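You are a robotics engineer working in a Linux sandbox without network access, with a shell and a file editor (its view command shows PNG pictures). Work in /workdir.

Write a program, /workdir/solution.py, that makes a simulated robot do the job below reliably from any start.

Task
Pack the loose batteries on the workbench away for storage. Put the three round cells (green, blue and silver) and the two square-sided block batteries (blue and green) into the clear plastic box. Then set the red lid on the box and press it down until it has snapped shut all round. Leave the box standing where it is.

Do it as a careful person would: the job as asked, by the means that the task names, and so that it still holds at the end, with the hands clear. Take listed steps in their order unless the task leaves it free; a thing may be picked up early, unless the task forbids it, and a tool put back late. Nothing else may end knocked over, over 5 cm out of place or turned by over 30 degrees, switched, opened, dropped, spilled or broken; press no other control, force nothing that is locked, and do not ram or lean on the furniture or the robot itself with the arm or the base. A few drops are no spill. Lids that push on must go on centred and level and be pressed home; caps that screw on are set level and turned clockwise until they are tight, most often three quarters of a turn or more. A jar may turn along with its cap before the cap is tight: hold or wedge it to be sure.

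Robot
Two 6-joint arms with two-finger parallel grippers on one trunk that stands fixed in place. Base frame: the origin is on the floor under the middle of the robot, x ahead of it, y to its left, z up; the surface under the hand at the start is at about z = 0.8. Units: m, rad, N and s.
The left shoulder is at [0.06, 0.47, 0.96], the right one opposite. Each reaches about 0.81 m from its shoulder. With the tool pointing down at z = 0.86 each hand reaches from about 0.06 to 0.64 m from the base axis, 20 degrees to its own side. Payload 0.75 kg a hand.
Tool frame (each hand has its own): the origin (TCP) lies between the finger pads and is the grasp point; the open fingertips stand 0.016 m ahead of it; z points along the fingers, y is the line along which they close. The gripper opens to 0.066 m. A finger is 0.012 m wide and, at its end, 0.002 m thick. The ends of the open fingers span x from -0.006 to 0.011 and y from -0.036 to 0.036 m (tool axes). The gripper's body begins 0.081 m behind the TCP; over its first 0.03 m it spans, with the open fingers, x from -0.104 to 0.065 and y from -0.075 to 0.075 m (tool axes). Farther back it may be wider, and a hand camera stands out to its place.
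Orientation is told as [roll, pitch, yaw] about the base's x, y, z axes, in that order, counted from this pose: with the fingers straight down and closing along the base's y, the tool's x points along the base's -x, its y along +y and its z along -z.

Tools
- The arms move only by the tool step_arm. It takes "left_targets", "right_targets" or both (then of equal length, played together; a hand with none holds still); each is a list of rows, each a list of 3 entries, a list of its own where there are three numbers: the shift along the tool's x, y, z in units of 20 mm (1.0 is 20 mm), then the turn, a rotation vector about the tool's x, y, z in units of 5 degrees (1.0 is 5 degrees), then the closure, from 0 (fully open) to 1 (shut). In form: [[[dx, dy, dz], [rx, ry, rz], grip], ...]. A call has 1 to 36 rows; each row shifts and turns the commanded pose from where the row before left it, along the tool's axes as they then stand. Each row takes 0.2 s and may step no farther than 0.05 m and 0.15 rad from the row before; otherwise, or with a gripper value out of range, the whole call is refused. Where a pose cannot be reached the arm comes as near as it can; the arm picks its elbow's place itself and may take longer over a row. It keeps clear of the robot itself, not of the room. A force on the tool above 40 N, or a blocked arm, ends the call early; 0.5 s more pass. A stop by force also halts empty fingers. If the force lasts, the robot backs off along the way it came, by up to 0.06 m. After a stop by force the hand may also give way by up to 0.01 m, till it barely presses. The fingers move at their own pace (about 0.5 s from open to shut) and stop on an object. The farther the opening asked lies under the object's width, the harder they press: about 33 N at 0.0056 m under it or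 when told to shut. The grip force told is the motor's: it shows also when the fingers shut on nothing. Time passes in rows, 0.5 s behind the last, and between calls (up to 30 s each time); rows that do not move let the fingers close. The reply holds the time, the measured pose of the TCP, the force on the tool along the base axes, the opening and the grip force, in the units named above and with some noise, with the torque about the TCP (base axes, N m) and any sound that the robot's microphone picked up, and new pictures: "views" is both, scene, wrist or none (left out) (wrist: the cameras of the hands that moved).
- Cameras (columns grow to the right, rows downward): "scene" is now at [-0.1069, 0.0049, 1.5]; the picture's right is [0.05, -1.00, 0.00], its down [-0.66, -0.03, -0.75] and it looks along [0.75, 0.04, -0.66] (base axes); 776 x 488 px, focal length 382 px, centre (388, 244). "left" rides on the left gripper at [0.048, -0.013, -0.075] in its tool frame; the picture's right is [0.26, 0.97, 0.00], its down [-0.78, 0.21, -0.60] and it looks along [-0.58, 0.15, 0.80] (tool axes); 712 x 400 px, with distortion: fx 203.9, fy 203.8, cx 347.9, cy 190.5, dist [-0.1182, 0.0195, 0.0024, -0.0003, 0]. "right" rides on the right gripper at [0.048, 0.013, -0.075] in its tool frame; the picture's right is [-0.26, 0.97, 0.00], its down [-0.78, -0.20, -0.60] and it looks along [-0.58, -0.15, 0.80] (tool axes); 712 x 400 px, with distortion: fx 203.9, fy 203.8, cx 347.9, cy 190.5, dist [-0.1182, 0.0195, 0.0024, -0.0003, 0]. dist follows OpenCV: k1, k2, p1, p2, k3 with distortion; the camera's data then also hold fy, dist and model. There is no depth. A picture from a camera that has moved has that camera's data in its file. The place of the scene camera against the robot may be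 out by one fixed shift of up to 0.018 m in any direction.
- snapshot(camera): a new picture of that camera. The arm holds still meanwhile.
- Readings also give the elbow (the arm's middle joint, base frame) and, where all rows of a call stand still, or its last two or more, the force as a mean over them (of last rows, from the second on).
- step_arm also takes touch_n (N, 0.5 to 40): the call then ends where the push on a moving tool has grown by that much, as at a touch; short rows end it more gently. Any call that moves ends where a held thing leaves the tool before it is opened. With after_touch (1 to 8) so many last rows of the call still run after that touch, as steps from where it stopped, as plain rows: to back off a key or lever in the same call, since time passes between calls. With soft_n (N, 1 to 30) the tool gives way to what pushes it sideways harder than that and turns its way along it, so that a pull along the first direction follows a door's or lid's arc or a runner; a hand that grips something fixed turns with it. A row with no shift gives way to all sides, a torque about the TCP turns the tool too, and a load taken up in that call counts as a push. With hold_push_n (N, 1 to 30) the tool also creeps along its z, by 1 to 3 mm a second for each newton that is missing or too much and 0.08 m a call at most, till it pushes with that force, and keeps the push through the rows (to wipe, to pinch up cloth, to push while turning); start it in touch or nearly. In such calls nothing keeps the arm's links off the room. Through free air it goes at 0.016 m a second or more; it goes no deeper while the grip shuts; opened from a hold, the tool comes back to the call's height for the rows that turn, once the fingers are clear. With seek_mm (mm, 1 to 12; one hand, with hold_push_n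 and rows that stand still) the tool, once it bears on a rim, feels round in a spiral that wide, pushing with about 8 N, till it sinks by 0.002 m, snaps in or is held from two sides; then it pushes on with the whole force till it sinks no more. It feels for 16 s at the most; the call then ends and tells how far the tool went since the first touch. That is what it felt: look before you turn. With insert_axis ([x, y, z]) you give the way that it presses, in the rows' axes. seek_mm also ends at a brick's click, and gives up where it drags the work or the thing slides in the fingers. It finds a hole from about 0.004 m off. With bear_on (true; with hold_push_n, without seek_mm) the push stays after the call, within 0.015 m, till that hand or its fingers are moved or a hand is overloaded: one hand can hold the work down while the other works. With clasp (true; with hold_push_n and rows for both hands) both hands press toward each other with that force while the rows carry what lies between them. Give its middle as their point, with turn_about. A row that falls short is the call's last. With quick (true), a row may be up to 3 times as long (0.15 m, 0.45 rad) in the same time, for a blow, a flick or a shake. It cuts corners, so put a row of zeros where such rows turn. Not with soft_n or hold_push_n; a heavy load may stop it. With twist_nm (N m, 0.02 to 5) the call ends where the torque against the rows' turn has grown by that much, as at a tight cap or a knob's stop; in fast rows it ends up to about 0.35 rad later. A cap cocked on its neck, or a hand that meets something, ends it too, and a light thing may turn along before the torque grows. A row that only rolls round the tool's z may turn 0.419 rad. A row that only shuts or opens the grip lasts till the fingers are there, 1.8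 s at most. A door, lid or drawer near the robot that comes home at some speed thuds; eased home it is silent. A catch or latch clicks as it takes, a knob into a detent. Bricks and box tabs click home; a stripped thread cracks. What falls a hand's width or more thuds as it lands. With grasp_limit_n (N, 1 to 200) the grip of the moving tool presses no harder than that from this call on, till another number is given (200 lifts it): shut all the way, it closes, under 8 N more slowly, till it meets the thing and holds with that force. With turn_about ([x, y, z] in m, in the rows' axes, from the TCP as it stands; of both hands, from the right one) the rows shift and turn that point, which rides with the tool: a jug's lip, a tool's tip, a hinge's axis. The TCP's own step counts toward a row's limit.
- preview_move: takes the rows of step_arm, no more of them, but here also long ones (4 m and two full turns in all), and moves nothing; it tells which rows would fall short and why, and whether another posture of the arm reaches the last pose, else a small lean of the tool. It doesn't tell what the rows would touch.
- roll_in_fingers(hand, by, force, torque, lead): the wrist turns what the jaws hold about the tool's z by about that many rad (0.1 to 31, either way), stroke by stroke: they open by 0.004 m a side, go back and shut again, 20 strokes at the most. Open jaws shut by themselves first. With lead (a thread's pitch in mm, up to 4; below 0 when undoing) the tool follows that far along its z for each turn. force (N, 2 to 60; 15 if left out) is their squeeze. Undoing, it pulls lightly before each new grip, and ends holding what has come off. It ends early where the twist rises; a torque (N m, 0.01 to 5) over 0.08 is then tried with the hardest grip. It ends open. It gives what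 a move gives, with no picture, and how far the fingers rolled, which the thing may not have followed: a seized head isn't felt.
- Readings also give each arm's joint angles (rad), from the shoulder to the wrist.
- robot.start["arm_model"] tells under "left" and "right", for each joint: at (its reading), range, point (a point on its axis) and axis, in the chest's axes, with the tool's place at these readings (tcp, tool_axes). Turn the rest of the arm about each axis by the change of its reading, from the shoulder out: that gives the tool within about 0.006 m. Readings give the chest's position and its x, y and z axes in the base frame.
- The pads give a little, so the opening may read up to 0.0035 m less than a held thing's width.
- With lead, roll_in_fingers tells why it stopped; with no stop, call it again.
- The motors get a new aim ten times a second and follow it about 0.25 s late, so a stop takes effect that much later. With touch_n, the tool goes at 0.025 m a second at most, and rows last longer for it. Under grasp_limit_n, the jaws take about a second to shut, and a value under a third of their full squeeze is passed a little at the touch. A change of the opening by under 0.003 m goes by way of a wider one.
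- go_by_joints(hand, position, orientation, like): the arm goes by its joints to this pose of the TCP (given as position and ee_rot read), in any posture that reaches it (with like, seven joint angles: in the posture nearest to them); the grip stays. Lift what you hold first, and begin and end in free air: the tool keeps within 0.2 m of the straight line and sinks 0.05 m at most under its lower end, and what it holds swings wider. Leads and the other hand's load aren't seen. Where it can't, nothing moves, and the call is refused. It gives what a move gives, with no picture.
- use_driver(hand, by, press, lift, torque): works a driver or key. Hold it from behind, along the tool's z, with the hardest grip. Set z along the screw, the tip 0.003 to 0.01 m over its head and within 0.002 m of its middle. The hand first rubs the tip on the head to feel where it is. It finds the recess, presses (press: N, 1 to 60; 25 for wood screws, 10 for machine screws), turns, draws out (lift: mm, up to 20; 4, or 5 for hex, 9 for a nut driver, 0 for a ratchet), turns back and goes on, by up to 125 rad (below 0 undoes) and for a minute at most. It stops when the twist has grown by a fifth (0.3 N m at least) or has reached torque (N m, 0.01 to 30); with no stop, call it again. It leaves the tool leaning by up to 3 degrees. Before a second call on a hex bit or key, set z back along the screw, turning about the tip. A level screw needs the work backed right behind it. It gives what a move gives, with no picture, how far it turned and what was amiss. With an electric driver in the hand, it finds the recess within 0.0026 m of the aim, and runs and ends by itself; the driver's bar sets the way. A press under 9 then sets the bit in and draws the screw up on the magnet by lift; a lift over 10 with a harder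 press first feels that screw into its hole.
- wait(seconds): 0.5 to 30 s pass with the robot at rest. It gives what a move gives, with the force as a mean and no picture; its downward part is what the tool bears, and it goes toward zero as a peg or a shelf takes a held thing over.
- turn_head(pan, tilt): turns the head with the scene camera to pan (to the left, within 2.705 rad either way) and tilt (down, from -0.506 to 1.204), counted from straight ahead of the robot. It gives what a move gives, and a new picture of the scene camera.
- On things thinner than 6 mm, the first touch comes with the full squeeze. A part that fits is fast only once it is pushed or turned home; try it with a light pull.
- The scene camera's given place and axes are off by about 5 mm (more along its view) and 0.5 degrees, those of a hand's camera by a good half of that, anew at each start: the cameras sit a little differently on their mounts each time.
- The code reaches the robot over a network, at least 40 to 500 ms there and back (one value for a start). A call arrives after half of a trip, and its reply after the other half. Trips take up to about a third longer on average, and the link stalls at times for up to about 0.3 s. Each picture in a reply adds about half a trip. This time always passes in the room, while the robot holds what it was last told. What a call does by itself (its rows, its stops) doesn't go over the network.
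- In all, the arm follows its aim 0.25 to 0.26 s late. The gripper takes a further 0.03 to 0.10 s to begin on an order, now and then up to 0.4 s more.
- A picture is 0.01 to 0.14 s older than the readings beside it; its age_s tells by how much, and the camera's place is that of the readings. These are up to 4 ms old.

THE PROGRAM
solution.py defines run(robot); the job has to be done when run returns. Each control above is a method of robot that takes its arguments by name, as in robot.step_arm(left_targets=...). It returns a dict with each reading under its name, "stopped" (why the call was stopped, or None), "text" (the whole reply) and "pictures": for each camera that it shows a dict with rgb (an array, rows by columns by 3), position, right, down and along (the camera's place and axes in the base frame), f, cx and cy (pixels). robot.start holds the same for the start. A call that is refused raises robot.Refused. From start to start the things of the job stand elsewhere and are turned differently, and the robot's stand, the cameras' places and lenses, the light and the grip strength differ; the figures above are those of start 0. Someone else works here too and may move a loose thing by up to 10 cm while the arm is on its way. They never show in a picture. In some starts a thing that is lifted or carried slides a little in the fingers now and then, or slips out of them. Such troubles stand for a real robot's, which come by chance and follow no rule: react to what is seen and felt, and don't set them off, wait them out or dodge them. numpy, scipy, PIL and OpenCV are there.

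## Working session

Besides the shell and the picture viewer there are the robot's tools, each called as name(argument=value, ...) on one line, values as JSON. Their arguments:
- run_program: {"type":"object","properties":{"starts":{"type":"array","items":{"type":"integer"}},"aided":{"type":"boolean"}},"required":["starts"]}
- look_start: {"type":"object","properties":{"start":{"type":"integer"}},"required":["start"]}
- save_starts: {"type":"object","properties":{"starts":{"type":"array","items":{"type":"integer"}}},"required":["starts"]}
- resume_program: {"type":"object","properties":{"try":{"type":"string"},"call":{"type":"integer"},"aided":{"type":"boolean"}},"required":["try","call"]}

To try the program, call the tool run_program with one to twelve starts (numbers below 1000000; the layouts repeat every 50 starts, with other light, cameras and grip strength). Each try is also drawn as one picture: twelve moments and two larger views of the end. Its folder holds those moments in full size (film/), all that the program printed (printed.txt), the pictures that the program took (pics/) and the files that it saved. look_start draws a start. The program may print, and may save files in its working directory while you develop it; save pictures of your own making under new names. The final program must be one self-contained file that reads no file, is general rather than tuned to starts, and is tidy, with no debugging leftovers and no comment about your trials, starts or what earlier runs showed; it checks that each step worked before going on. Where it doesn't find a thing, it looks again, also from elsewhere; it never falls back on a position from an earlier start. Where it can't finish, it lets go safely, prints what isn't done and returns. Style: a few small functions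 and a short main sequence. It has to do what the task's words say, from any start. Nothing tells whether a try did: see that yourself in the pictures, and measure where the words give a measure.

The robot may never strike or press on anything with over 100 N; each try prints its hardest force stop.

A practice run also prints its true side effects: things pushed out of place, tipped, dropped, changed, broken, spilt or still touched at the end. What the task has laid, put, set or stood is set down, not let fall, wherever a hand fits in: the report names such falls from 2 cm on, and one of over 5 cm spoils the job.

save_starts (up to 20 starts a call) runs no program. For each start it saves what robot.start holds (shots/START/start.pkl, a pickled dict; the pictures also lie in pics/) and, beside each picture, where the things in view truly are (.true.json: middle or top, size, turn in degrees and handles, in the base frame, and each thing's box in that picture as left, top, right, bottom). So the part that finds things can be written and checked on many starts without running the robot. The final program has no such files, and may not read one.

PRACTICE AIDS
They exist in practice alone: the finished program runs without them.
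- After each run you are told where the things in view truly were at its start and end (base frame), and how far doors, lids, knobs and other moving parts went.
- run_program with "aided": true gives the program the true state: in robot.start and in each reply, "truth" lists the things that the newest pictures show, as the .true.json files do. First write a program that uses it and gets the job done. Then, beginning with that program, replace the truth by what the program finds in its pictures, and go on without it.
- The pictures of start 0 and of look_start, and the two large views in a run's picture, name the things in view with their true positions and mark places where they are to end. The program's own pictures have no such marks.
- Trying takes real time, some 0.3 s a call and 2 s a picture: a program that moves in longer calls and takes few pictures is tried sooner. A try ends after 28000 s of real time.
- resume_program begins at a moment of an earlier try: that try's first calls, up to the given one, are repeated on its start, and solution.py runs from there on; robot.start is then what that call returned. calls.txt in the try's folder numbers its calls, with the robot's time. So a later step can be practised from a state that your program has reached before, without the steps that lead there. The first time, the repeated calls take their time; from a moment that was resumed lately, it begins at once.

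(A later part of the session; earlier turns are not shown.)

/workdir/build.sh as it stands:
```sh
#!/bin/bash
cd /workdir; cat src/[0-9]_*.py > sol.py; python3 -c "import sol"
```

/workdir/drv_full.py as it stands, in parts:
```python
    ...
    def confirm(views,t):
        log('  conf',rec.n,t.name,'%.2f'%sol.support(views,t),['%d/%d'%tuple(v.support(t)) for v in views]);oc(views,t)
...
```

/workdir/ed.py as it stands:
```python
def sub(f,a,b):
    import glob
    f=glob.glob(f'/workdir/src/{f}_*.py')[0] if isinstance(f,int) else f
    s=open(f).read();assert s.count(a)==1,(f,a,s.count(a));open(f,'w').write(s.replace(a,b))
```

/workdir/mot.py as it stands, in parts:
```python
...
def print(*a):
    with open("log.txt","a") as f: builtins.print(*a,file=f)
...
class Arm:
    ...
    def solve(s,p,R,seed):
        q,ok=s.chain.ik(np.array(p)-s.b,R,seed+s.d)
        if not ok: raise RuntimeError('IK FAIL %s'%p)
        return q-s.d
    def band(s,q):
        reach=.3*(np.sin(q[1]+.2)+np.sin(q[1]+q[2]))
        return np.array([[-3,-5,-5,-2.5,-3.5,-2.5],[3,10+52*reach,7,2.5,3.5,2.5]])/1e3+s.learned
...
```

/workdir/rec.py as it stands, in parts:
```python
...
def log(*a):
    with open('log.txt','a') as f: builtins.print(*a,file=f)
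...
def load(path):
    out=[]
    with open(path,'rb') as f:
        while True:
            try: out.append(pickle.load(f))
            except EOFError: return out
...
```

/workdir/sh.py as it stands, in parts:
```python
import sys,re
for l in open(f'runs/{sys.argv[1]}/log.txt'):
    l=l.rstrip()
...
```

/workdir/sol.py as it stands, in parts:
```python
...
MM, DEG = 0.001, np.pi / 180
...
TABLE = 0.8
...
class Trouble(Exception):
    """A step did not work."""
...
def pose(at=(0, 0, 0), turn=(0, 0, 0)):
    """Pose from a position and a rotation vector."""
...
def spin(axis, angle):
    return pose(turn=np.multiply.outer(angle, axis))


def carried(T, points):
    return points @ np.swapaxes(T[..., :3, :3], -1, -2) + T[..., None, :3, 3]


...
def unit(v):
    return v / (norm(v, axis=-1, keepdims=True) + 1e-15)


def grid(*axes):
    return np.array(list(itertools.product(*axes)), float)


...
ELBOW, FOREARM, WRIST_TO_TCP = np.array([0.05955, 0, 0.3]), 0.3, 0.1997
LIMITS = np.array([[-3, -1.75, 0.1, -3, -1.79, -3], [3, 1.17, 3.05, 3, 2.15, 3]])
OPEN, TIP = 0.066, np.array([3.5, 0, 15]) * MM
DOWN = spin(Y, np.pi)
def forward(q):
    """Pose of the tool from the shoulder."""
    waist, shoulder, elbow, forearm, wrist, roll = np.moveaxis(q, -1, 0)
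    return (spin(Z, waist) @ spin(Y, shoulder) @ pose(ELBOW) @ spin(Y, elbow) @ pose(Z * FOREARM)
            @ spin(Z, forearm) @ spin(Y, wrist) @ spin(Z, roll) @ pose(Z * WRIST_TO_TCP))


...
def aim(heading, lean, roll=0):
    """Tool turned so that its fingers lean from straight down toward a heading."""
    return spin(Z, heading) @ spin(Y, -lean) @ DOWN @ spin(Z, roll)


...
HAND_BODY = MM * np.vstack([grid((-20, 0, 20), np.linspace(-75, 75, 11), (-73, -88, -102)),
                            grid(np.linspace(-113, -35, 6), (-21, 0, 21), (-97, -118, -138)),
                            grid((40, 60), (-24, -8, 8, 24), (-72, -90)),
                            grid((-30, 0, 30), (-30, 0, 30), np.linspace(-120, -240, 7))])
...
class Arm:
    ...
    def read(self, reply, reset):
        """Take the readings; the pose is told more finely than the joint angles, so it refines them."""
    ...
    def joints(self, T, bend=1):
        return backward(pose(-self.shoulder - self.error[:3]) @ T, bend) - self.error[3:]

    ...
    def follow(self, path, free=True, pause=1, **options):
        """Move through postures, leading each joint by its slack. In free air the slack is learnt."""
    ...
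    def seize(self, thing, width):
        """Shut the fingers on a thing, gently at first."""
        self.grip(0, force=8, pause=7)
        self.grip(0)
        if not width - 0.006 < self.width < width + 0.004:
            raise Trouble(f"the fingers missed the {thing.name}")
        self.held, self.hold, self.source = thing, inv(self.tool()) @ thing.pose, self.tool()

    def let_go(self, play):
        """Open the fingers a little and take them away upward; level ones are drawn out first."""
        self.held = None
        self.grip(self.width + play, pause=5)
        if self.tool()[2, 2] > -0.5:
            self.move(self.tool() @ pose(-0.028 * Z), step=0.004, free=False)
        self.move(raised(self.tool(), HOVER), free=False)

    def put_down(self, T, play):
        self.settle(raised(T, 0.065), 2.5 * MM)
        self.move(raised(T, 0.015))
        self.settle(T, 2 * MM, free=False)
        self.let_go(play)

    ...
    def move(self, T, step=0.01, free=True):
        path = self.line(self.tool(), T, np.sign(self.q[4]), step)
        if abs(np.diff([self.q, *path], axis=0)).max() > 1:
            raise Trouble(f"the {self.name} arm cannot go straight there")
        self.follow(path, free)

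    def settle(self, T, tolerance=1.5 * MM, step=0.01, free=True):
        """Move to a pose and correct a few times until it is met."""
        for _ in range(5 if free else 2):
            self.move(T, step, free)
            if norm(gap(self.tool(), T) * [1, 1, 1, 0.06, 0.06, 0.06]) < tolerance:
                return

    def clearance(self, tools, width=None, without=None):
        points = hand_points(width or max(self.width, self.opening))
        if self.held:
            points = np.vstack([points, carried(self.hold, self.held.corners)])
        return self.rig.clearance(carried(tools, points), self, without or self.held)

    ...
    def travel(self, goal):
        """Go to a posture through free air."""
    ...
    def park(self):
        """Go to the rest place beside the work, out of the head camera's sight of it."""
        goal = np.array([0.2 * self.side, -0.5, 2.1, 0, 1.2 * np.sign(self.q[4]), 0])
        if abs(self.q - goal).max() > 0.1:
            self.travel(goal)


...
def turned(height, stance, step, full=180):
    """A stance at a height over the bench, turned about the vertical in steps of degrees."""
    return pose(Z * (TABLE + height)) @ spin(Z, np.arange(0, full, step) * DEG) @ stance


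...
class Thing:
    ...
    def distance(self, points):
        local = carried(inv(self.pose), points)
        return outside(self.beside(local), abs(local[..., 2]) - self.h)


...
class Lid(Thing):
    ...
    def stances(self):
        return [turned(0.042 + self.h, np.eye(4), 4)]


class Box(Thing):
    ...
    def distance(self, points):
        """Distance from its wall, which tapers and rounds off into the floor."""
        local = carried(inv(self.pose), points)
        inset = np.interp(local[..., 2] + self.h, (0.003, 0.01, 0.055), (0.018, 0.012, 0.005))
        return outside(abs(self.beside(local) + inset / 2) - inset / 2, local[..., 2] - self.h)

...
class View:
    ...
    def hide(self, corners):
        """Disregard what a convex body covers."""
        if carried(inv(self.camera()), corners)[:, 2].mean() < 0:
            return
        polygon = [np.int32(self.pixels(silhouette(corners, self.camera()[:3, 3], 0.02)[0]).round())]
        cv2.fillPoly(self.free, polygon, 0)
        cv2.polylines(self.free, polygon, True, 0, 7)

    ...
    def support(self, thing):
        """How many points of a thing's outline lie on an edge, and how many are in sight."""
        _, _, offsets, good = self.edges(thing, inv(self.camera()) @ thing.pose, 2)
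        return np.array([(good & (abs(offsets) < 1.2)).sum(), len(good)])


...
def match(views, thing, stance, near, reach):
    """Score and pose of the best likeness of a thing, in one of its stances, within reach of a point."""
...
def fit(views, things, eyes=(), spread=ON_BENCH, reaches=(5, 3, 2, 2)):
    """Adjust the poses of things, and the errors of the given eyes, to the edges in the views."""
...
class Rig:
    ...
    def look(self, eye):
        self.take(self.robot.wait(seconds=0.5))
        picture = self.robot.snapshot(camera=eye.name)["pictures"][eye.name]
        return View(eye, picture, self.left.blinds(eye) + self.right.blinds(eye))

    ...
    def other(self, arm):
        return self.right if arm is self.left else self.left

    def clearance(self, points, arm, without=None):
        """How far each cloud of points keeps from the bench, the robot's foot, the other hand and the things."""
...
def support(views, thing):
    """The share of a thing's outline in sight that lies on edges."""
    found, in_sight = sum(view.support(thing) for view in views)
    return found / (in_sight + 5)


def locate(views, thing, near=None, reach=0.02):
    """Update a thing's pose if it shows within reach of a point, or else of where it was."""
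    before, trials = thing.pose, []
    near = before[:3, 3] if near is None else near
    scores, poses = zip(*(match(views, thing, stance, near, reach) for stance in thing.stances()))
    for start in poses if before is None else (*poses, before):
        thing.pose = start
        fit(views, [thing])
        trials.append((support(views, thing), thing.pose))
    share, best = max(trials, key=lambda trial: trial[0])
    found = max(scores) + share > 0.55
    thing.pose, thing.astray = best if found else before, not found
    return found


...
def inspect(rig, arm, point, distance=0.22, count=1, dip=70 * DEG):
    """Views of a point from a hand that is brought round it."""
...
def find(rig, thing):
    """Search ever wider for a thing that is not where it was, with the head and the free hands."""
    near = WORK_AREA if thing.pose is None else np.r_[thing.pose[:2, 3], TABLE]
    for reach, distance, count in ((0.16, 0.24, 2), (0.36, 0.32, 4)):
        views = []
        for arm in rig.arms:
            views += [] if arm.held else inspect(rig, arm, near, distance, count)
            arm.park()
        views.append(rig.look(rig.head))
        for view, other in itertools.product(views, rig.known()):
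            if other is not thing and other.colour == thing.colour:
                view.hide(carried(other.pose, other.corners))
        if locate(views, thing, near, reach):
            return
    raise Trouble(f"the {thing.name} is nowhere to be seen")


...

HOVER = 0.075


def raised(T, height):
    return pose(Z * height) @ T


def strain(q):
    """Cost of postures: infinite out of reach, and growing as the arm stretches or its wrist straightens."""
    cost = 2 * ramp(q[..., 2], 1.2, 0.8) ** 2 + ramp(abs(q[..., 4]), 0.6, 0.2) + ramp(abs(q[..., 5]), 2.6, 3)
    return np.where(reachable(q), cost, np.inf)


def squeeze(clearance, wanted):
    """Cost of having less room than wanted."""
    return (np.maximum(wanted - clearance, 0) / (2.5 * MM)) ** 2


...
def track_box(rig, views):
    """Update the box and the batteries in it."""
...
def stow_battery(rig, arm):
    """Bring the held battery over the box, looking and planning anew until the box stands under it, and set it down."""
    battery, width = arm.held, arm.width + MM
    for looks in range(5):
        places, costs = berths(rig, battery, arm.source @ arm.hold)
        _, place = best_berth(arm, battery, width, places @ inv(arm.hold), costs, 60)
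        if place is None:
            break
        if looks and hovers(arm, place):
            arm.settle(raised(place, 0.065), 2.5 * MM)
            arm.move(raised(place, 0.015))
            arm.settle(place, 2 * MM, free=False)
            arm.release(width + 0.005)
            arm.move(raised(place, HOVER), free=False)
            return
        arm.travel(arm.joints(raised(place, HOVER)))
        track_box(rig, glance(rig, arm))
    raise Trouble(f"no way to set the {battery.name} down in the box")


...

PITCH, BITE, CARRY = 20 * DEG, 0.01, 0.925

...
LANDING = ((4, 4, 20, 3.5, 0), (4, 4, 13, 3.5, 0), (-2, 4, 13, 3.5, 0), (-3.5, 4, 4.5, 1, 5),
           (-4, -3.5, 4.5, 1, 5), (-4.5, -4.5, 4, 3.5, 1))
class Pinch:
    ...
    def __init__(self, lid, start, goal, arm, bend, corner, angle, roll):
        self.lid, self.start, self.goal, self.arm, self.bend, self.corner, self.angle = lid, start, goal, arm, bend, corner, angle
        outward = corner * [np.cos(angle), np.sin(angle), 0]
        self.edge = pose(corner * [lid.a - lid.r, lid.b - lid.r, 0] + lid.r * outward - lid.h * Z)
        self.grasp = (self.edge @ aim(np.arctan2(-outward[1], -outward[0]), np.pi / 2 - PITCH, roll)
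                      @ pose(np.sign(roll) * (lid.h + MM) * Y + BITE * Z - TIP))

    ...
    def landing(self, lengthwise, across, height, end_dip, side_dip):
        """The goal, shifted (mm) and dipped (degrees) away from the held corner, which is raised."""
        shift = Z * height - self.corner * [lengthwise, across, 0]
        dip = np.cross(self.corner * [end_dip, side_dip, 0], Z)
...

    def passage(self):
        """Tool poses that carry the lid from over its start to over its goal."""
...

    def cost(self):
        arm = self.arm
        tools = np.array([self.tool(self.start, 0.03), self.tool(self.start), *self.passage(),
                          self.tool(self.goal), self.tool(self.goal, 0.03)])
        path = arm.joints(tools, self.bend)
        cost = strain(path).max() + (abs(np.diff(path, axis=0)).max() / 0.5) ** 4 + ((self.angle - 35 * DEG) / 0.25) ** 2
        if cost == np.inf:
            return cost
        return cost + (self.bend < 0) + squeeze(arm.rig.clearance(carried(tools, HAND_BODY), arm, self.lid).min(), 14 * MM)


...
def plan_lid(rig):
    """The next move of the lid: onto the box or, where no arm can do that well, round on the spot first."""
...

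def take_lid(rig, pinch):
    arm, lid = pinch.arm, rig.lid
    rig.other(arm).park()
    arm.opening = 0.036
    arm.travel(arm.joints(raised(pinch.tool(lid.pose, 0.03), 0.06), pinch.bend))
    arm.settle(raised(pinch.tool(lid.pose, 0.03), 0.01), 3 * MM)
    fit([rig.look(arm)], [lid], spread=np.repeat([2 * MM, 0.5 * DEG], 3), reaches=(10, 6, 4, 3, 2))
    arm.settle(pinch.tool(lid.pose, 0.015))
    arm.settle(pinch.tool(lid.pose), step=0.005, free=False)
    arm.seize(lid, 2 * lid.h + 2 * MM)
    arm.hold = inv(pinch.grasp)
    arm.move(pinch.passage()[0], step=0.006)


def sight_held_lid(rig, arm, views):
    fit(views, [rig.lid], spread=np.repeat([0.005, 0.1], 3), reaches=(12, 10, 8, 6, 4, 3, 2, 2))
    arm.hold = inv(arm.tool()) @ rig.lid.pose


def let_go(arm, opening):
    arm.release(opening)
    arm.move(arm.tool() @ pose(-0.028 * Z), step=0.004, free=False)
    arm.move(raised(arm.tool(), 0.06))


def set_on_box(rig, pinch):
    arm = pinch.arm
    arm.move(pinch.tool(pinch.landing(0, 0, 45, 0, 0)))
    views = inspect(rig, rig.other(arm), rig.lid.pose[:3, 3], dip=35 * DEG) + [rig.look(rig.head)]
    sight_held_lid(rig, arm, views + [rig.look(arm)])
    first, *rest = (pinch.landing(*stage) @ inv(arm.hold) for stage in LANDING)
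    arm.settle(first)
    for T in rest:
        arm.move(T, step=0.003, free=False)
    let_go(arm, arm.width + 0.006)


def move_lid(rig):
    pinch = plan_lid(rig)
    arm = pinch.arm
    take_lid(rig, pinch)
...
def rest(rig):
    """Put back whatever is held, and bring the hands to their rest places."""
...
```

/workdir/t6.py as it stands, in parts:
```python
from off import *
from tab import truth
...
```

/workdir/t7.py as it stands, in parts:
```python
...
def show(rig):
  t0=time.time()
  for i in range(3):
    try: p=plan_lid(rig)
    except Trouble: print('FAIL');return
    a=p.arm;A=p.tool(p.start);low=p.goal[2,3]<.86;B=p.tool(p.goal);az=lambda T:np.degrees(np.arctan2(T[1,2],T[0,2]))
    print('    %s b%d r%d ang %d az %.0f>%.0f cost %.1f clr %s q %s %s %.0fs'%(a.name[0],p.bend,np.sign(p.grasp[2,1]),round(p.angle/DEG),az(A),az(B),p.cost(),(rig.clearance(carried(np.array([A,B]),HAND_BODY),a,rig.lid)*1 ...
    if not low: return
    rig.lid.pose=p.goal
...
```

```bash
cd /workdir && python3 - <<'E'
from ed import sub
sub(1,'''OPEN, TIP = 0.066, np.array([3.5, 0, 15]) * MM''','''OPEN, TIP, HOVER = 0.066, np.array([3.5, 0, 15]) * MM, 0.075''')
sub(7,'''HOVER = 0.075


def raised(T, height):
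    return pose(Z * height) @ T


''','')
sub(1,'''def carried(T, points):''','''def raised(T, height):
    return pose(Z * height) @ T


def carried(T, points):''')
sub(7,'''            arm.settle(raised(place, 0.065), 2.5 * MM)
            arm.move(raised(place, 0.015))
            arm.settle(place, 2 * MM, free=False)
            arm.release(width + 0.005)
            arm.move(raised(place, HOVER), free=False)
            return
''','''            return arm.put_down(place, 0.006)
''')
sub(6,'''        if locate(views, thing, near, reach):
            return
''','''        if locate(views, thing, near, reach):
            return views
''')
sub(3,'''        return [turned(0.042 + self.h, np.eye(4), 4)]''','''        """On the dish, on the box, or on the bench, where it stands on the tabs at its ends."""
        return [turned(height + self.h, np.eye(4), 4) for height in (0.042, 0.053, 0.008)]''')
s=open('src/8_lid.py').read()
s=s[:s.index('def take_lid')]+'''def take_lid(rig, pinch):
    arm, lid = pinch.arm, rig.lid
    arm.opening = 0.036
    arm.travel(arm.joints(raised(pinch.tool(lid.pose, 0.03), HOVER), pinch.bend))
    confirm([rig.look(rig.head)], lid)
    arm.settle(raised(pinch.tool(lid.pose, 0.03), 0.01), 3 * MM)
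    fit([rig.look(arm)], [lid], spread=np.repeat([2 * MM, 0.5 * DEG], 3), reaches=(10, 6, 4, 3, 2))
    arm.settle(pinch.tool(lid.pose, 0.015))
    arm.settle(pinch.tool(lid.pose), step=0.005, free=False)
    arm.seize(lid, 2 * lid.h + 3 * MM)
    arm.hold = inv(pinch.grasp)
    arm.move(pinch.passage()[0], step=0.006)


def fit_tilt(views, lid):
    fit(views, [lid], spread=np.repeat([0.005, 0.1], 3), reaches=(12, 10, 8, 6, 4, 3, 2, 2))
    confirm(views, lid)


def set_on_box(rig, pinch):
    """See how the lid sits in the fingers and that the box stands under it, and hook it on."""
    arm, lid = pinch.arm, rig.lid
    views = inspect(rig, rig.other(arm), lid.pose[:3, 3], dip=35 * DEG) + [rig.look(rig.head)]
    fit_tilt(views + [rig.look(arm)], lid)
    arm.hold = inv(arm.tool()) @ lid.pose
    for view in views:
        view.hide(carried(lid.pose, lid.corners))
    confirm(views, rig.box)
    first, *others = (pinch.landing(*stage) @ inv(arm.hold) for stage in LANDING)
    arm.settle(first)
    for T in others:
        arm.move(T, step=0.003, free=False)
    arm.let_go(0.006)


def seated(rig):
    """Whether the lid lies on the box with no side caught on the rim."""
    corners = carried(inv(rig.box.pose) @ rig.lid.pose, rig.lid.corners)
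    return norm(corners.mean(0)[:2]) < 0.02 and corners[:, 2].max() < rig.box.h + 0.0125


def cover(rig):
    """Move the lid until it is seen to be seated on the box."""
    for _ in range(5):
        views = find(rig, rig.lid)
        fit_tilt(views, rig.lid)
        if seated(rig):
            return
        if rig.lid.distance(rig.box.pose[None, :3, 3]) > 0.05:
            track_box(rig, views)
        pinch = plan_lid(rig)
        take_lid(rig, pinch)
        pinch.arm.follow(pinch.arm.joints(pinch.passage(), pinch.bend))
        if pinch.goal[2, 3] > TABLE + 0.06:
            set_on_box(rig, pinch)
        else:
            pinch.arm.put_down(pinch.tool(pinch.goal), 0.018)
        rest(rig)
    raise Trouble("the lid does not seat")


def press_at(rig, spot):
    """Press on a spot with shut fingers. The arm yields outward, so it is aimed a little inward."""
    options = []
    for arm, lean in itertools.product(rig.arms, np.arange(0, 41, 5) * DEG):
        outward = unit((spot - arm.shoulder) * [1, 1, 0])
        tool = pose(spot) @ aim(np.arctan2(outward[1], outward[0]), lean) @ pose(-TIP)
        options.append((strain(arm.joints(tool)) + (lean / 0.5) ** 2, arm, tool, outward))
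    _, arm, tool, outward = min(options, key=lambda option: option[0])
    rig.other(arm).park()
    arm.opening = 0
    arm.travel(arm.joints(raised(tool, 0.04)))
    arm.settle(raised(tool, 0.012), 3 * MM)
    arm.move(pose(-PRESS * (Z + 0.2 * outward)) @ tool, step=0.008, free=False)
    arm.move(raised(tool, 0.04), free=False)


def press(rig):
    """Press on the middle of the lid and toward each end; it has to snap and to lie flat afterwards."""
    for spot in carried(rig.lid.pose, grid((0, 40, -40), (0,), (6,)) * MM):
        press_at(rig, spot)
    fit_tilt(find(rig, rig.lid), rig.lid)
    if not (rig.snaps and seated(rig)):
        raise Trouble("the lid did not snap shut")


'''
s=s.replace("PITCH, BITE, CARRY = 20 * DEG, 0.01, 0.925","PITCH, BITE, CARRY, PRESS = 20 * DEG, 0.01, 0.92, 0.018")
s=s.replace(" + ((self.angle - 35 * DEG) / 0.25) ** 2","").replace("self.corner, self.angle = lid, start, goal, arm, bend, corner, angle","self.corner = lid, start, goal, arm, bend, corner")
s=s.replace('''        return cost + (self.bend < 0) + squeeze(arm.rig.clearance(carried(tools, HAND_BODY), arm, self.lid).min(), 14 * MM)''','''        body = arm.rig.clearance(carried(tools, HAND_BODY), arm, self.lid).min()
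        return cost + (self.bend < 0) + squeeze(body, 14 * MM) + squeeze(arm.clearance(tools[1], 0.018, self.lid), 3 * MM)''')
open('src/8_lid.py','w').write(s)
sub(6,'''def locate(views''','''def confirm(views, thing):
    if support(views, thing) < 0.2:
        thing.astray = True
        raise Trouble(f"the {thing.name} is not where it should be")


def locate(views''')
sub(6,'''    for arm in rig.arms:
        arm.park()
    pan''','''    pan''')
sub(6,'''        for arm in rig.arms:
            views += [] if arm.held''','''        for arm in rig.arms:
            rig.other(arm).park()
            views += [] if arm.held''')
E
./build.sh; python3 -m pyflakes sol.py; sed -i 's/ ang %d//; s/round(p.angle\/DEG),//' t7.py; timeout 100 python3 t7.py | sed 's/  */ /g; s/ q .*//' | head -8
```

```text
0 9 [ 0.38 -0.02] [ 0.41 -0.24] r b1 r1 az 142>61 cost 4.1 clr [13. 30.]
1 54 [0.29 0.06] [ 0.31 -0.14] r b1 r1 az 134>79 cost 1.6 clr [13. 13.]
 l b1 r-1 az -117>-98 cost 0.4 clr [13. 30.]
2 112 [0.39 0.01] [ 0.41 -0.19] r b1 r1 az 62>92 cost 0.5 clr [13. 13.]
 l b1 r-1 az -32>-40 cost 0.8 clr [13. 30.]
3 4 [0.28 0.03] [ 0.31 -0.14] r b1 r1 az 118>148 cost 0.4 clr [13. 13.]
 r b1 r-1 az 76>140 cost 2.4 clr [13. 30.]
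4 154 [0.41 0.04] [ 0.41 -0.14] r b1 r1 az 54>118 cost 2.2 clr [13. 14.]
python3.13: No module named pyflakes
```

run_program(starts=[2], aided=true)

```text
start 2: the program ran to its end; ended at 970 s after 489 calls; force stops 0; side effects: none; picture: runs/035_start2/film.png
truly, at the start (base frame, m): green rechargeable cell middle [0.5, 0.15, 0.807], turned 0.0 degrees; clear spares box middle [0.391, 0.015, 0.83], turned -68.0 degrees; blue rechargeable cell middle [0.44, 0.15, 0.807], turned 0.0 degrees; silver rechargeable cell middle [0.38, 0.15, 0.807], turned 0.0 degrees; block battery middle [0.503, 0.096, 0.824], turned -17.0 degrees; block battery middle [0.522, -0.025, 0.824], turned -8.0 degrees; lid middle [0.41, -0.19, 0.85], turned -90.0 degrees; steel parts dish middle [0.41, -0.19, 0.821], turned -90.0 degrees; red spare board middle [0.6, 0.145, 0.804], turned -79.0 degrees
truly, at the end (base frame, m): green rechargeable cell middle [0.393, 0.007, 0.811], turned -60.0 degrees; clear spares box middle [0.392, 0.017, 0.83], turned -70.0 degrees; blue rechargeable cell middle [0.405, -0.012, 0.811], turned -60.0 degrees; silver rechargeable cell middle [0.414, -0.032, 0.811], turned 121.0 degrees; block battery middle [0.381, 0.058, 0.828], turned 50.0 degrees; block battery middle [0.375, 0.024, 0.828], turned -98.0 degrees; purple spare board middle [0.595, -0.455, 0.804], turned -113.0 degrees; black spare board middle [0.595, 0.455, 0.804], turned -116.0 degrees; pliers middle [0.681, -0.521, 0.807], turned 2.0 degrees; steel parts dish middle [0.405, -0.182, 0.821], turned -72.0 degrees; lid middle [0.399, -0.141, 0.846], turned 8.0 degrees; marker pen middle [0.66, 0.38, 0.809], turned -20.0 degrees
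truly, parts that move: parts scale tare button slides from 0 (shut) to 2 (open) mm: -0 at the start, -0 to -0 on the way, -0 at the end; heat dial turns from -125 (shut) to 125 (open) degrees: -125 at the start, -125 to -125 on the way, -125 at the end; soldering station switch turns from -10 (shut) to 10 (open) degrees: -10 at the start, -10 to -10 on the way, -10 at the end; fume fan switch turns from -10 (shut) to 10 (open) degrees: -10 at the start, -10 to -10 on the way, -10 at the end
cover: the red lid slipped out of the fingers
cover: the fingers missed the red lid
cover: the fingers missed the red lid
cover: no way to take the lid to the box
cover: the red lid slipped out of the fingers
cover: no way to take the lid to the box
Not done: the lid is not on the box.
```

```bash
cd /workdir && cat > sl.py <<'E'
import sys,re,glob
# compact log of the lid phase: sl.py RUN [from] [to]
lo,hi=(list(map(int,sys.argv[2:]))+[0,99999][len(sys.argv)-2:])[:2];on=False;n=0;out=[]
for l in open(glob.glob(f'runs/{sys.argv[1]}/log.txt')[0]):
    l=re.sub(r' +',' ',l.strip()).replace('[ ','[').replace(' ]',']').replace('. ',' ').replace('.]',']')
    if l.startswith('STEP pack') or 'red lid by' in l: on=True
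    m=re.match(r'(mv|fit|loc|conf|PRINT|!) (\d+)',l)
    if m: n=int(m[2])
    if not on or not lo<=n<=hi: continue
    if l.startswith('mv'):
        m=re.match(r'mv (\d+) (\w) (\[.*?\]) e (\[.*?\]).* w (\S+)',l);last='%s%s z%s e%s w%.1f'%(m[1],m[2],m[3].split()[-1][1:-1],m[4],float(m[5])*1e3)
    elif l.startswith('#L ['):
        m=re.match(r'#L (\[.*?\]) dyaw (\S+) tilt (\S+) .* lid (\[.*?\] \S+) box \[(\S+ \S+), .*? dish \[(\S+ \S+),',l)
        near=abs(float(m[1][1:].split()[0]))+abs(float(m[1][1:].split()[1]))<60
        print(last,'|',(f'{m[1]} dy{m[2]} box {m[5]}' if near else f'{m[4]} dish {m[6]}').replace('0.','.').replace(',',''),'t'+m[3])
    elif l.startswith('!'): print(l[:110])
    elif not l.startswith(('##','#L')): print(re.sub(r' pic (\d+)',r' p\1',l)[:190])
E
python3 sl.py 035_start2 0 345
```

```text
STEP pack True 192 t 370.2
loc 214 p52 red lid True 0.52 [0.4079 -0.1904 0.8499] yaw 89.9 tilt 0.0 ERR [-2.1 -0.4 -0.1] -0.1 tt 0 ['94/239', '78/241', '54/224', '152/252', '33/66'] 4.5s
fit 214 p52 red lid by [0.5 0.7 -1.4] [-0.3 -0.5 0.2] [0.4084 -0.1897 0.8485] yaw 90.1 tilt 0.6 ERR [-1.6 0.3 -1.5] 0.1 tt 0 ['99/239', '103/240', '105/225', '99/250', '34/67']
conf 214 red lid 0.43 ['99/239', '103/240', '105/225', '99/250', '34/67']
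loc 214 p52 clear box True 0.22 [0.3913 0.0162 0.8298] yaw 109.8 tilt 0.0 ERR [-0.7 -0.8 -0.2] -0.2 tt 0 ['96/317', '109/241', '0/0', '0/0', '160/344'] 3.9s
conf 217 red lid 0.49 ['35/67']
fit 222 p54 red lid by [-0.4 -2.4 -1.2] [-0.3 -0.7 -0.4] [0.408 -0.192 0.8474] yaw 89.7 tilt 1.3 ERR [-2 -2 -2.6] -0.3 tt 0 ['109/219']
223r z.8559 e[-0.4 1.3 1.1] w36.1 | [.41 -.19 .85] -9.0 dish .41 -.19 t0
225r z.8562 e[1.1 1.9 1.4] w36.1 | [.41 -.19 .85] -9.0 dish .41 -.19 t0
227r z.8559 e[0.1 2.2 1.1] w36.1 | [.41 -.19 .85] -9.0 dish .41 -.19 t0
229r z.8557 e[-0.4 0.9 0.9] w36.1 | [.41 -.19 .85] -9.0 dish .41 -.19 t0
231r z.848 e[-1.7 1.4 -1.7] w36.1 | [.41 -.19 .85] -9.0 dish .41 -.19 t0
233r z.8495 e[0.1 1.6 -0.2] w36.1 | [.41 -.19 .85] -9.0 dish .41 -.19 t0
235r z.8514 e[0.4 1.2 1.9] w19.4 | [.405 -.188 .852] -86.0 dish .409 -.19 t2
237r z.8524 e[0.6 0.1 0.9] w17.9 | [.403 -.188 .851] -83.0 dish .409 -.189 t0
239r z.9219 e[0.1 0.8 -0.2] w17.5 | [.402 -.187 .917] -82.0 dish .409 -.189 t2
241r z.9202 e[0.6 -0.5 -1.9] w17.5 | [.403 -.193 .915] -52.0 dish .409 -.189 t2
243r z.9159 e[-0.1 -1 -0.4] w17.5 | [.402 -.194 .909] -52.0 dish .409 -.189 t3
245r z.8663 e[-0.5 0.8 0.1] w17.5 | [.401 -.192 .86] -52.0 dish .409 -.189 t3
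247r z.8531 e[1.3 1.6 1.8] w17.5 | [.402 -.192 .851] -51.0 dish .409 -.189 t0
249r z.853 e[1.6 1.6 1.7] w17.5 | [.402 -.192 .851] -51.0 dish .409 -.189 t0
251r z.8533 e[0.2 0.2 0.3] w35.3 | [.402 -.192 .85] -51.0 dish .409 -.189 t0
loc 267 p72 red lid True 0.53 [0.4002 -0.1927 0.8499] yaw 129.3 tilt 0.0 ERR [-1.8 -0.7 -0.1] 0.3 tt 0 ['42/223', '143/262', '28/64'] 2.5s
fit 267 p72 red lid by [-0.3 0.4 -0.2] [-0.8 -0.9 -0.3] [0.3998 -0.1922 0.8497] yaw 129.0 tilt 1.2 ERR [-2.2 -0.2 -0.3] 0.0 tt 0 ['57/225', '153/262', '28/64']
conf 267 red lid 0.43 ['57/225', '153/262', '28/64']
loc 267 p72 clear box True 0.43 [0.3927 0.0159 0.8298] yaw 110.5 tilt 0.0 ERR [0.7 -1.1 -0.2] 0.5 tt 0 ['0/0', '0/0', '167/344'] 2.4s
conf 271 red lid 0.41 ['28/64']
fit 274 p74 red lid by [1.1 -1.5 0.6] [1.8 0.1 -0.7] [0.4009 -0.1937 0.8503] yaw 128.3 tilt 1.2 ERR [-1.1 -1.7 0.3] -0.7 tt 0 ['89/189']
275r z.8572 e[-0.5 1.2 0.9] w36.1 | [.402 -.192 .85] -51.0 dish .409 -.189 t0
277r z.8574 e[-0.1 1.4 1.1] w36.1 | [.402 -.192 .85] -51.0 dish .409 -.189 t0
279r z.8571 e[-0.4 1.3 0.8] w36.1 | [.402 -.192 .85] -51.0 dish .409 -.189 t0
281r z.8571 e[-0.4 1.2 0.8] w36.1 | [.402 -.192 .85] -51.0 dish .409 -.189 t0
283r z.8571 e[-0.3 1.2 0.8] w36.1 | [.402 -.192 .85] -51.0 dish .409 -.189 t0
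285r z.8521 e[-0.5 1 0.7] w36.1 | [.402 -.192 .85] -51.0 dish .409 -.189 t0
287r z.8533 e[0.8 1 1.2] w18.6 | [.402 -.192 .85] -51.0 dish .409 -.189 t0
289r z.8544 e[0.6 0.8 1.1] w17.9 | [.402 -.191 .851] -5.0 dish .409 -.189 t1
291r z.9217 e[-0.7 -0.2 -0.5] w16.0 | [.4 -.194 .895] -48.0 dish .409 -.189 t18
293r z.9213 e[0.4 -0.2 -0.8] w16.0 | [.402 -.194 .894] -18.0 dish .409 -.189 t18
295r z.9185 e[-0.2 -0.3 -0.2] w16.0 | [.402 -.195 .889] -18.0 dish .409 -.189 t19
297r z.8713 e[1 0.5 2.6] w16.3 | [.4 -.19 .858] -19.0 dish .409 -.189 t6
! 299 step_arm stopped in row 4 (right hand): the held thing left the tool; the commanded pose is now the meas
PRINT 299 cover: the red lid slipped out of the fingers
300r z.8578 e[1.5 0.4 -1.2] w12.2 | [.403 -.179 .85] -21.0 dish .408 -.189 t0
loc 320 p92 red lid True 0.55 [0.4002 -0.1806 0.8499] yaw 159.3 tilt 0.0 ERR [-2.8 -1.6 -0.1] 0.3 tt 0 ['42/261', '45/261', '42/194', '190/252', '33/63'] 4.3s
fit 320 p92 red lid by [0.5 0 -1.8] [0.9 -1 0.3] [0.4007 -0.1806 0.8481] yaw 159.7 tilt 1.4 ERR [-2.3 -1.6 -1.9] 0.7 tt 0 ['114/259', '131/259', '84/199', '132/250', '25/63']
conf 320 red lid 0.47 ['114/259', '131/259', '84/199', '132/250', '25/63']
loc 320 p92 clear box True 0.26 [0.392 0.0165 0.8298] yaw 110.3 tilt 0.0 ERR [-0 -0.5 -0.2] 0.3 tt 0 ['89/153', '90/155', '15/166', '0/0', '166/344'] 3.8s
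conf 325 red lid 0.38 ['22/53']
fit 332 p94 red lid by [1.3 3.3 1] [-0.5 0.8 -0.3] [0.402 -0.1774 0.849] yaw 159.3 tilt 0.4 ERR [-1 1.6 -1] 0.3 tt 0 ['119/218']
333l z.8524 e[-2.3 1.2 -4.2] w36.1 | [.403 -.179 .85] -21.0 dish .408 -.189 t0
335l z.8544 e[-0.8 -0 -2.2] w36.1 | [.403 -.179 .85] -21.0 dish .408 -.189 t0
337l z.8535 e[-0.2 0.8 -3] w36.1 | [.403 -.179 .85] -21.0 dish .408 -.189 t0
339l z.8547 e[-0.9 -0.1 -1.9] w36.1 | [.403 -.179 .85] -21.0 dish .408 -.189 t0
341l z.8544 e[0.1 0.9 -2.2] w36.1 | [.403 -.179 .85] -21.0 dish .408 -.189 t0
343l z.8468 e[-0.1 1.3 -4.6] w36.1 | [.403 -.18 .85] -21.0 dish .408 -.189 t0
345l z.8482 e[0.1 0.8 -3.2] w36.1 | [.403 -.18 .85] -21.0 dish .408 -.189 t0
```

```bash
cd /workdir && cat > grips.py <<'E'
import sys,cv2,numpy as np
from rec import load
L=load(f'runs/{sys.argv[1]}/log.pkl');ims=[]
for n in map(int,sys.argv[2:]):
    l=next(l for l in L if l['n']>=n and l['cam']!='scene');im=l['pic']['rgb'][...,::-1]
    im=im[80:220,260:420] if l['cam']=='right' else im[80:220,280:440]
    im=(255*(im/255.)**.6).astype(np.uint8)
    im=cv2.resize(im,None,fx=3,fy=3,interpolation=cv2.INTER_CUBIC);cv2.putText(im,str(n),(4,20),0,.7,(0,255,255),2);ims.append(im)
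while len(ims)%4: ims.append(0*ims[0])
cv2.imwrite('v/m.png',np.vstack([np.hstack(ims[i:i+4]) for i in range(0,len(ims),4)]))
E
python3 grips.py 035_start2 233 235 237 239 285 289 291 297
```

```text
(no output)
```

View /workdir/v/m.png

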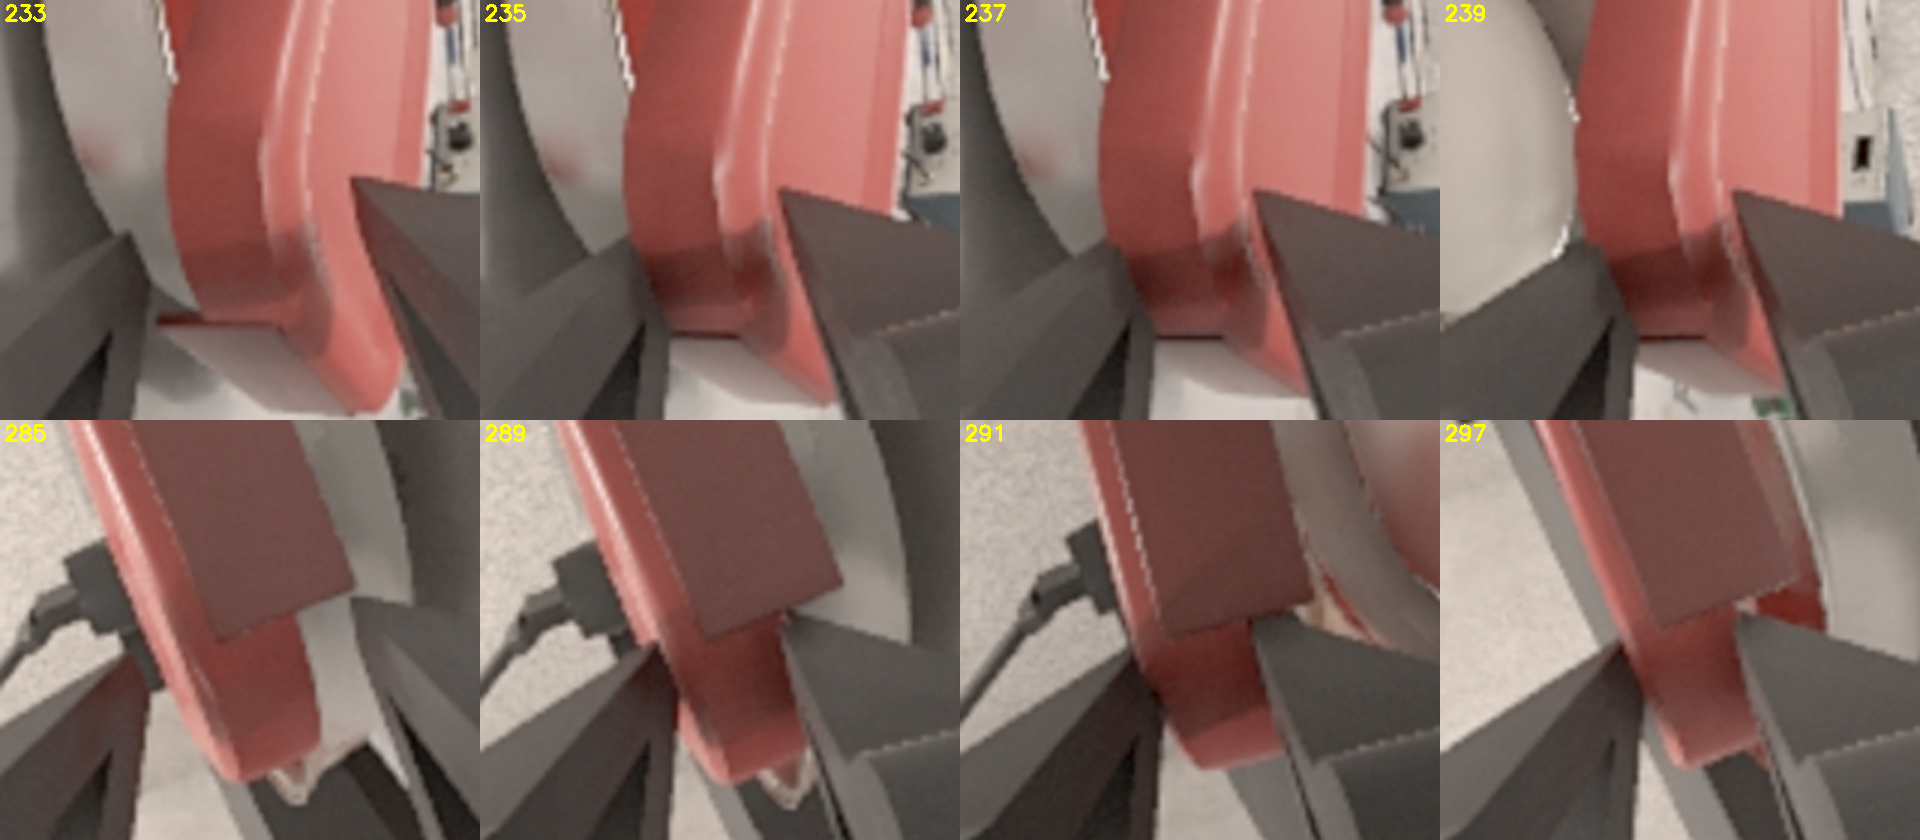

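```bash
cd /workdir && cat > u2.py <<'E'
from off import *
D=[];R=[]
for k,f in enumerate(sorted(glob.glob('runs/0[2-9][0-9]_*/band.txt'))):
    if f<'runs/021': continue
    d=np.loadtxt(f,ndmin=2);D.append(d);R+= [k]*len(d)
D=np.vstack(D);R=np.array(R);q=D[:,1:7];dl=D[:,7:13];e=D[:,13:19];L=D[:,19:31].reshape(-1,2,6);n=D[:,31]
reach=0.3*(np.sin(q[:,1]+0.2)+np.sin(q[:,1]+q[:,2]))
S=np.tile(1e-3*np.array([[-3,-5,-5,-2.5,-3.5,-2.5],[3,10,7,2.5,3.5,2.5]]),(len(q),1,1));S[:,1,1]+=.052*reach;S+=L
way=np.clip(dl/[0.002,0.0015,0.003,0.005,0.005,0.008],-3,3)
def zs(q):
    T=forward(q);el=(spin(Y,q[:,1])@pose(ELBOW))[:,2,3]
    return np.c_[el,T[:,2,3]-WRIST_TO_TCP*T[:,2,2]-el,0.1*T[:,2,2],0.1*T[:,2,0]]
G=np.stack([(zs(q)-zs(q+1e-5*np.eye(6)[j]))/1e-5 for j in range(6)],1)
horiz=forward(q)[:,2,2]>-.5;print(len(q),horiz.sum())
for j in range(6):
  for s,name in ((0,'low'),(1,'high')):
    m=(way[:,j]*(1-2*s)>1.5)&(abs(e[:,j])<.03);y=(e+S[:,s])[m,j]*1e3;A=np.c_[np.ones(m.sum()),G[m,j]]
    w=np.ones(len(y))
    for _ in range(6):
        c=np.linalg.solve(A.T@(A*w[:,None])+1e-3*np.eye(5),A.T@(w*y));r=y-A@c;w=1/(1+(r/2)**2)
    h=horiz[m];old=y-(S-L)[m,s,j]*1e3
    print(j,name,m.sum(),c.round(1),'rms old %.1f new %.1f | horiz n %d old mean %.1f rms %.1f new mean %.1f rms %.1f'%(np.sqrt((old**2).mean()),r.std(),h.sum(),old[h].mean(),np.sqrt((old[h]**2).mean()),r[h].mean(),r[h].std()),'small moves mean %.1f big %.1f'%(r[n[m]==1].mean(),r[n[m]>3].mean()))
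E
python3 u2.py | sed 's/  */ /g'
```

```text
862 118
0 low 279 [-2. 0. -0. 0. -0.] rms old 7.3 new 6.8 | horiz n 35 old mean 1.3 rms 4.4 new mean 0.3 rms 4.2 small moves mean -1.0 big 2.3
0 high 258 [ 2.3 0. 0. -0. 0. ] rms old 8.4 new 7.9 | horiz n 43 old mean 2.5 rms 4.5 new mean 3.2 rms 3.8 small moves mean 2.9 big -3.6
1 low 444 [-20.7 42.5 9.7 14.1 -0.2] rms old 7.8 new 6.6 | horiz n 53 old mean -5.3 rms 7.7 new mean 1.7 rms 5.7 small moves mean -0.6 big 0.7
1 high 354 [ 1.2 73.4 56.8 40.3 -15.3] rms old 7.8 new 6.6 | horiz n 34 old mean 0.9 rms 7.3 new mean 3.0 rms 5.7 small moves mean 5.5 big 0.0
2 low 455 [-16.2 0. 27.3 41.2 -12.2] rms old 7.1 new 6.4 | horiz n 25 old mean -4.9 rms 6.8 new mean 0.9 rms 4.5 small moves mean -3.4 big 0.5
2 high 285 [ 3.5 0. 12.3 40. -4.1] rms old 7.0 new 6.9 | horiz n 44 old mean 1.1 rms 4.9 new mean 0.9 rms 4.2 small moves mean 1.4 big -0.3
3 low 271 [ -0.7 0. -0. -68.3 -6.4] rms old 10.8 new 10.1 | horiz n 41 old mean 5.4 rms 9.7 new mean 2.0 rms 8.2 small moves mean -0.2 big 0.4
3 high 261 [ 4.4 0. 0. -61.7 12.9] rms old 11.0 new 10.4 | horiz n 32 old mean 8.1 rms 13.5 new mean 6.3 rms 12.3 small moves mean 15.5 big 0.5
4 low 256 [ -0. 0. 0. -45.3 32.8] rms old 5.9 new 5.4 | horiz n 31 old mean 4.7 rms 7.4 new mean -2.3 rms 5.5 small moves mean -3.7 big 0.5
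4 high 400 [ 7.2 0. -0. 19.1 30.7] rms old 6.5 new 5.8 | horiz n 35 old mean 2.2 rms 8.0 new mean -0.2 rms 7.9 small moves mean 3.3 big -0.5
5 low 338 [ -3.3 0. 0. -0. -13.6] rms old 7.4 new 7.4 | horiz n 30 old mean -2.3 rms 7.4 new mean -1.8 rms 7.0 small moves mean -2.7 big 0.8
5 high 230 [ 2. 0. 0. -0. -41.7] rms old 10.8 new 10.7 | horiz n 40 old mean 3.2 rms 7.9 new mean 2.3 rms 7.8 small moves mean 1.5 big -1.7
```

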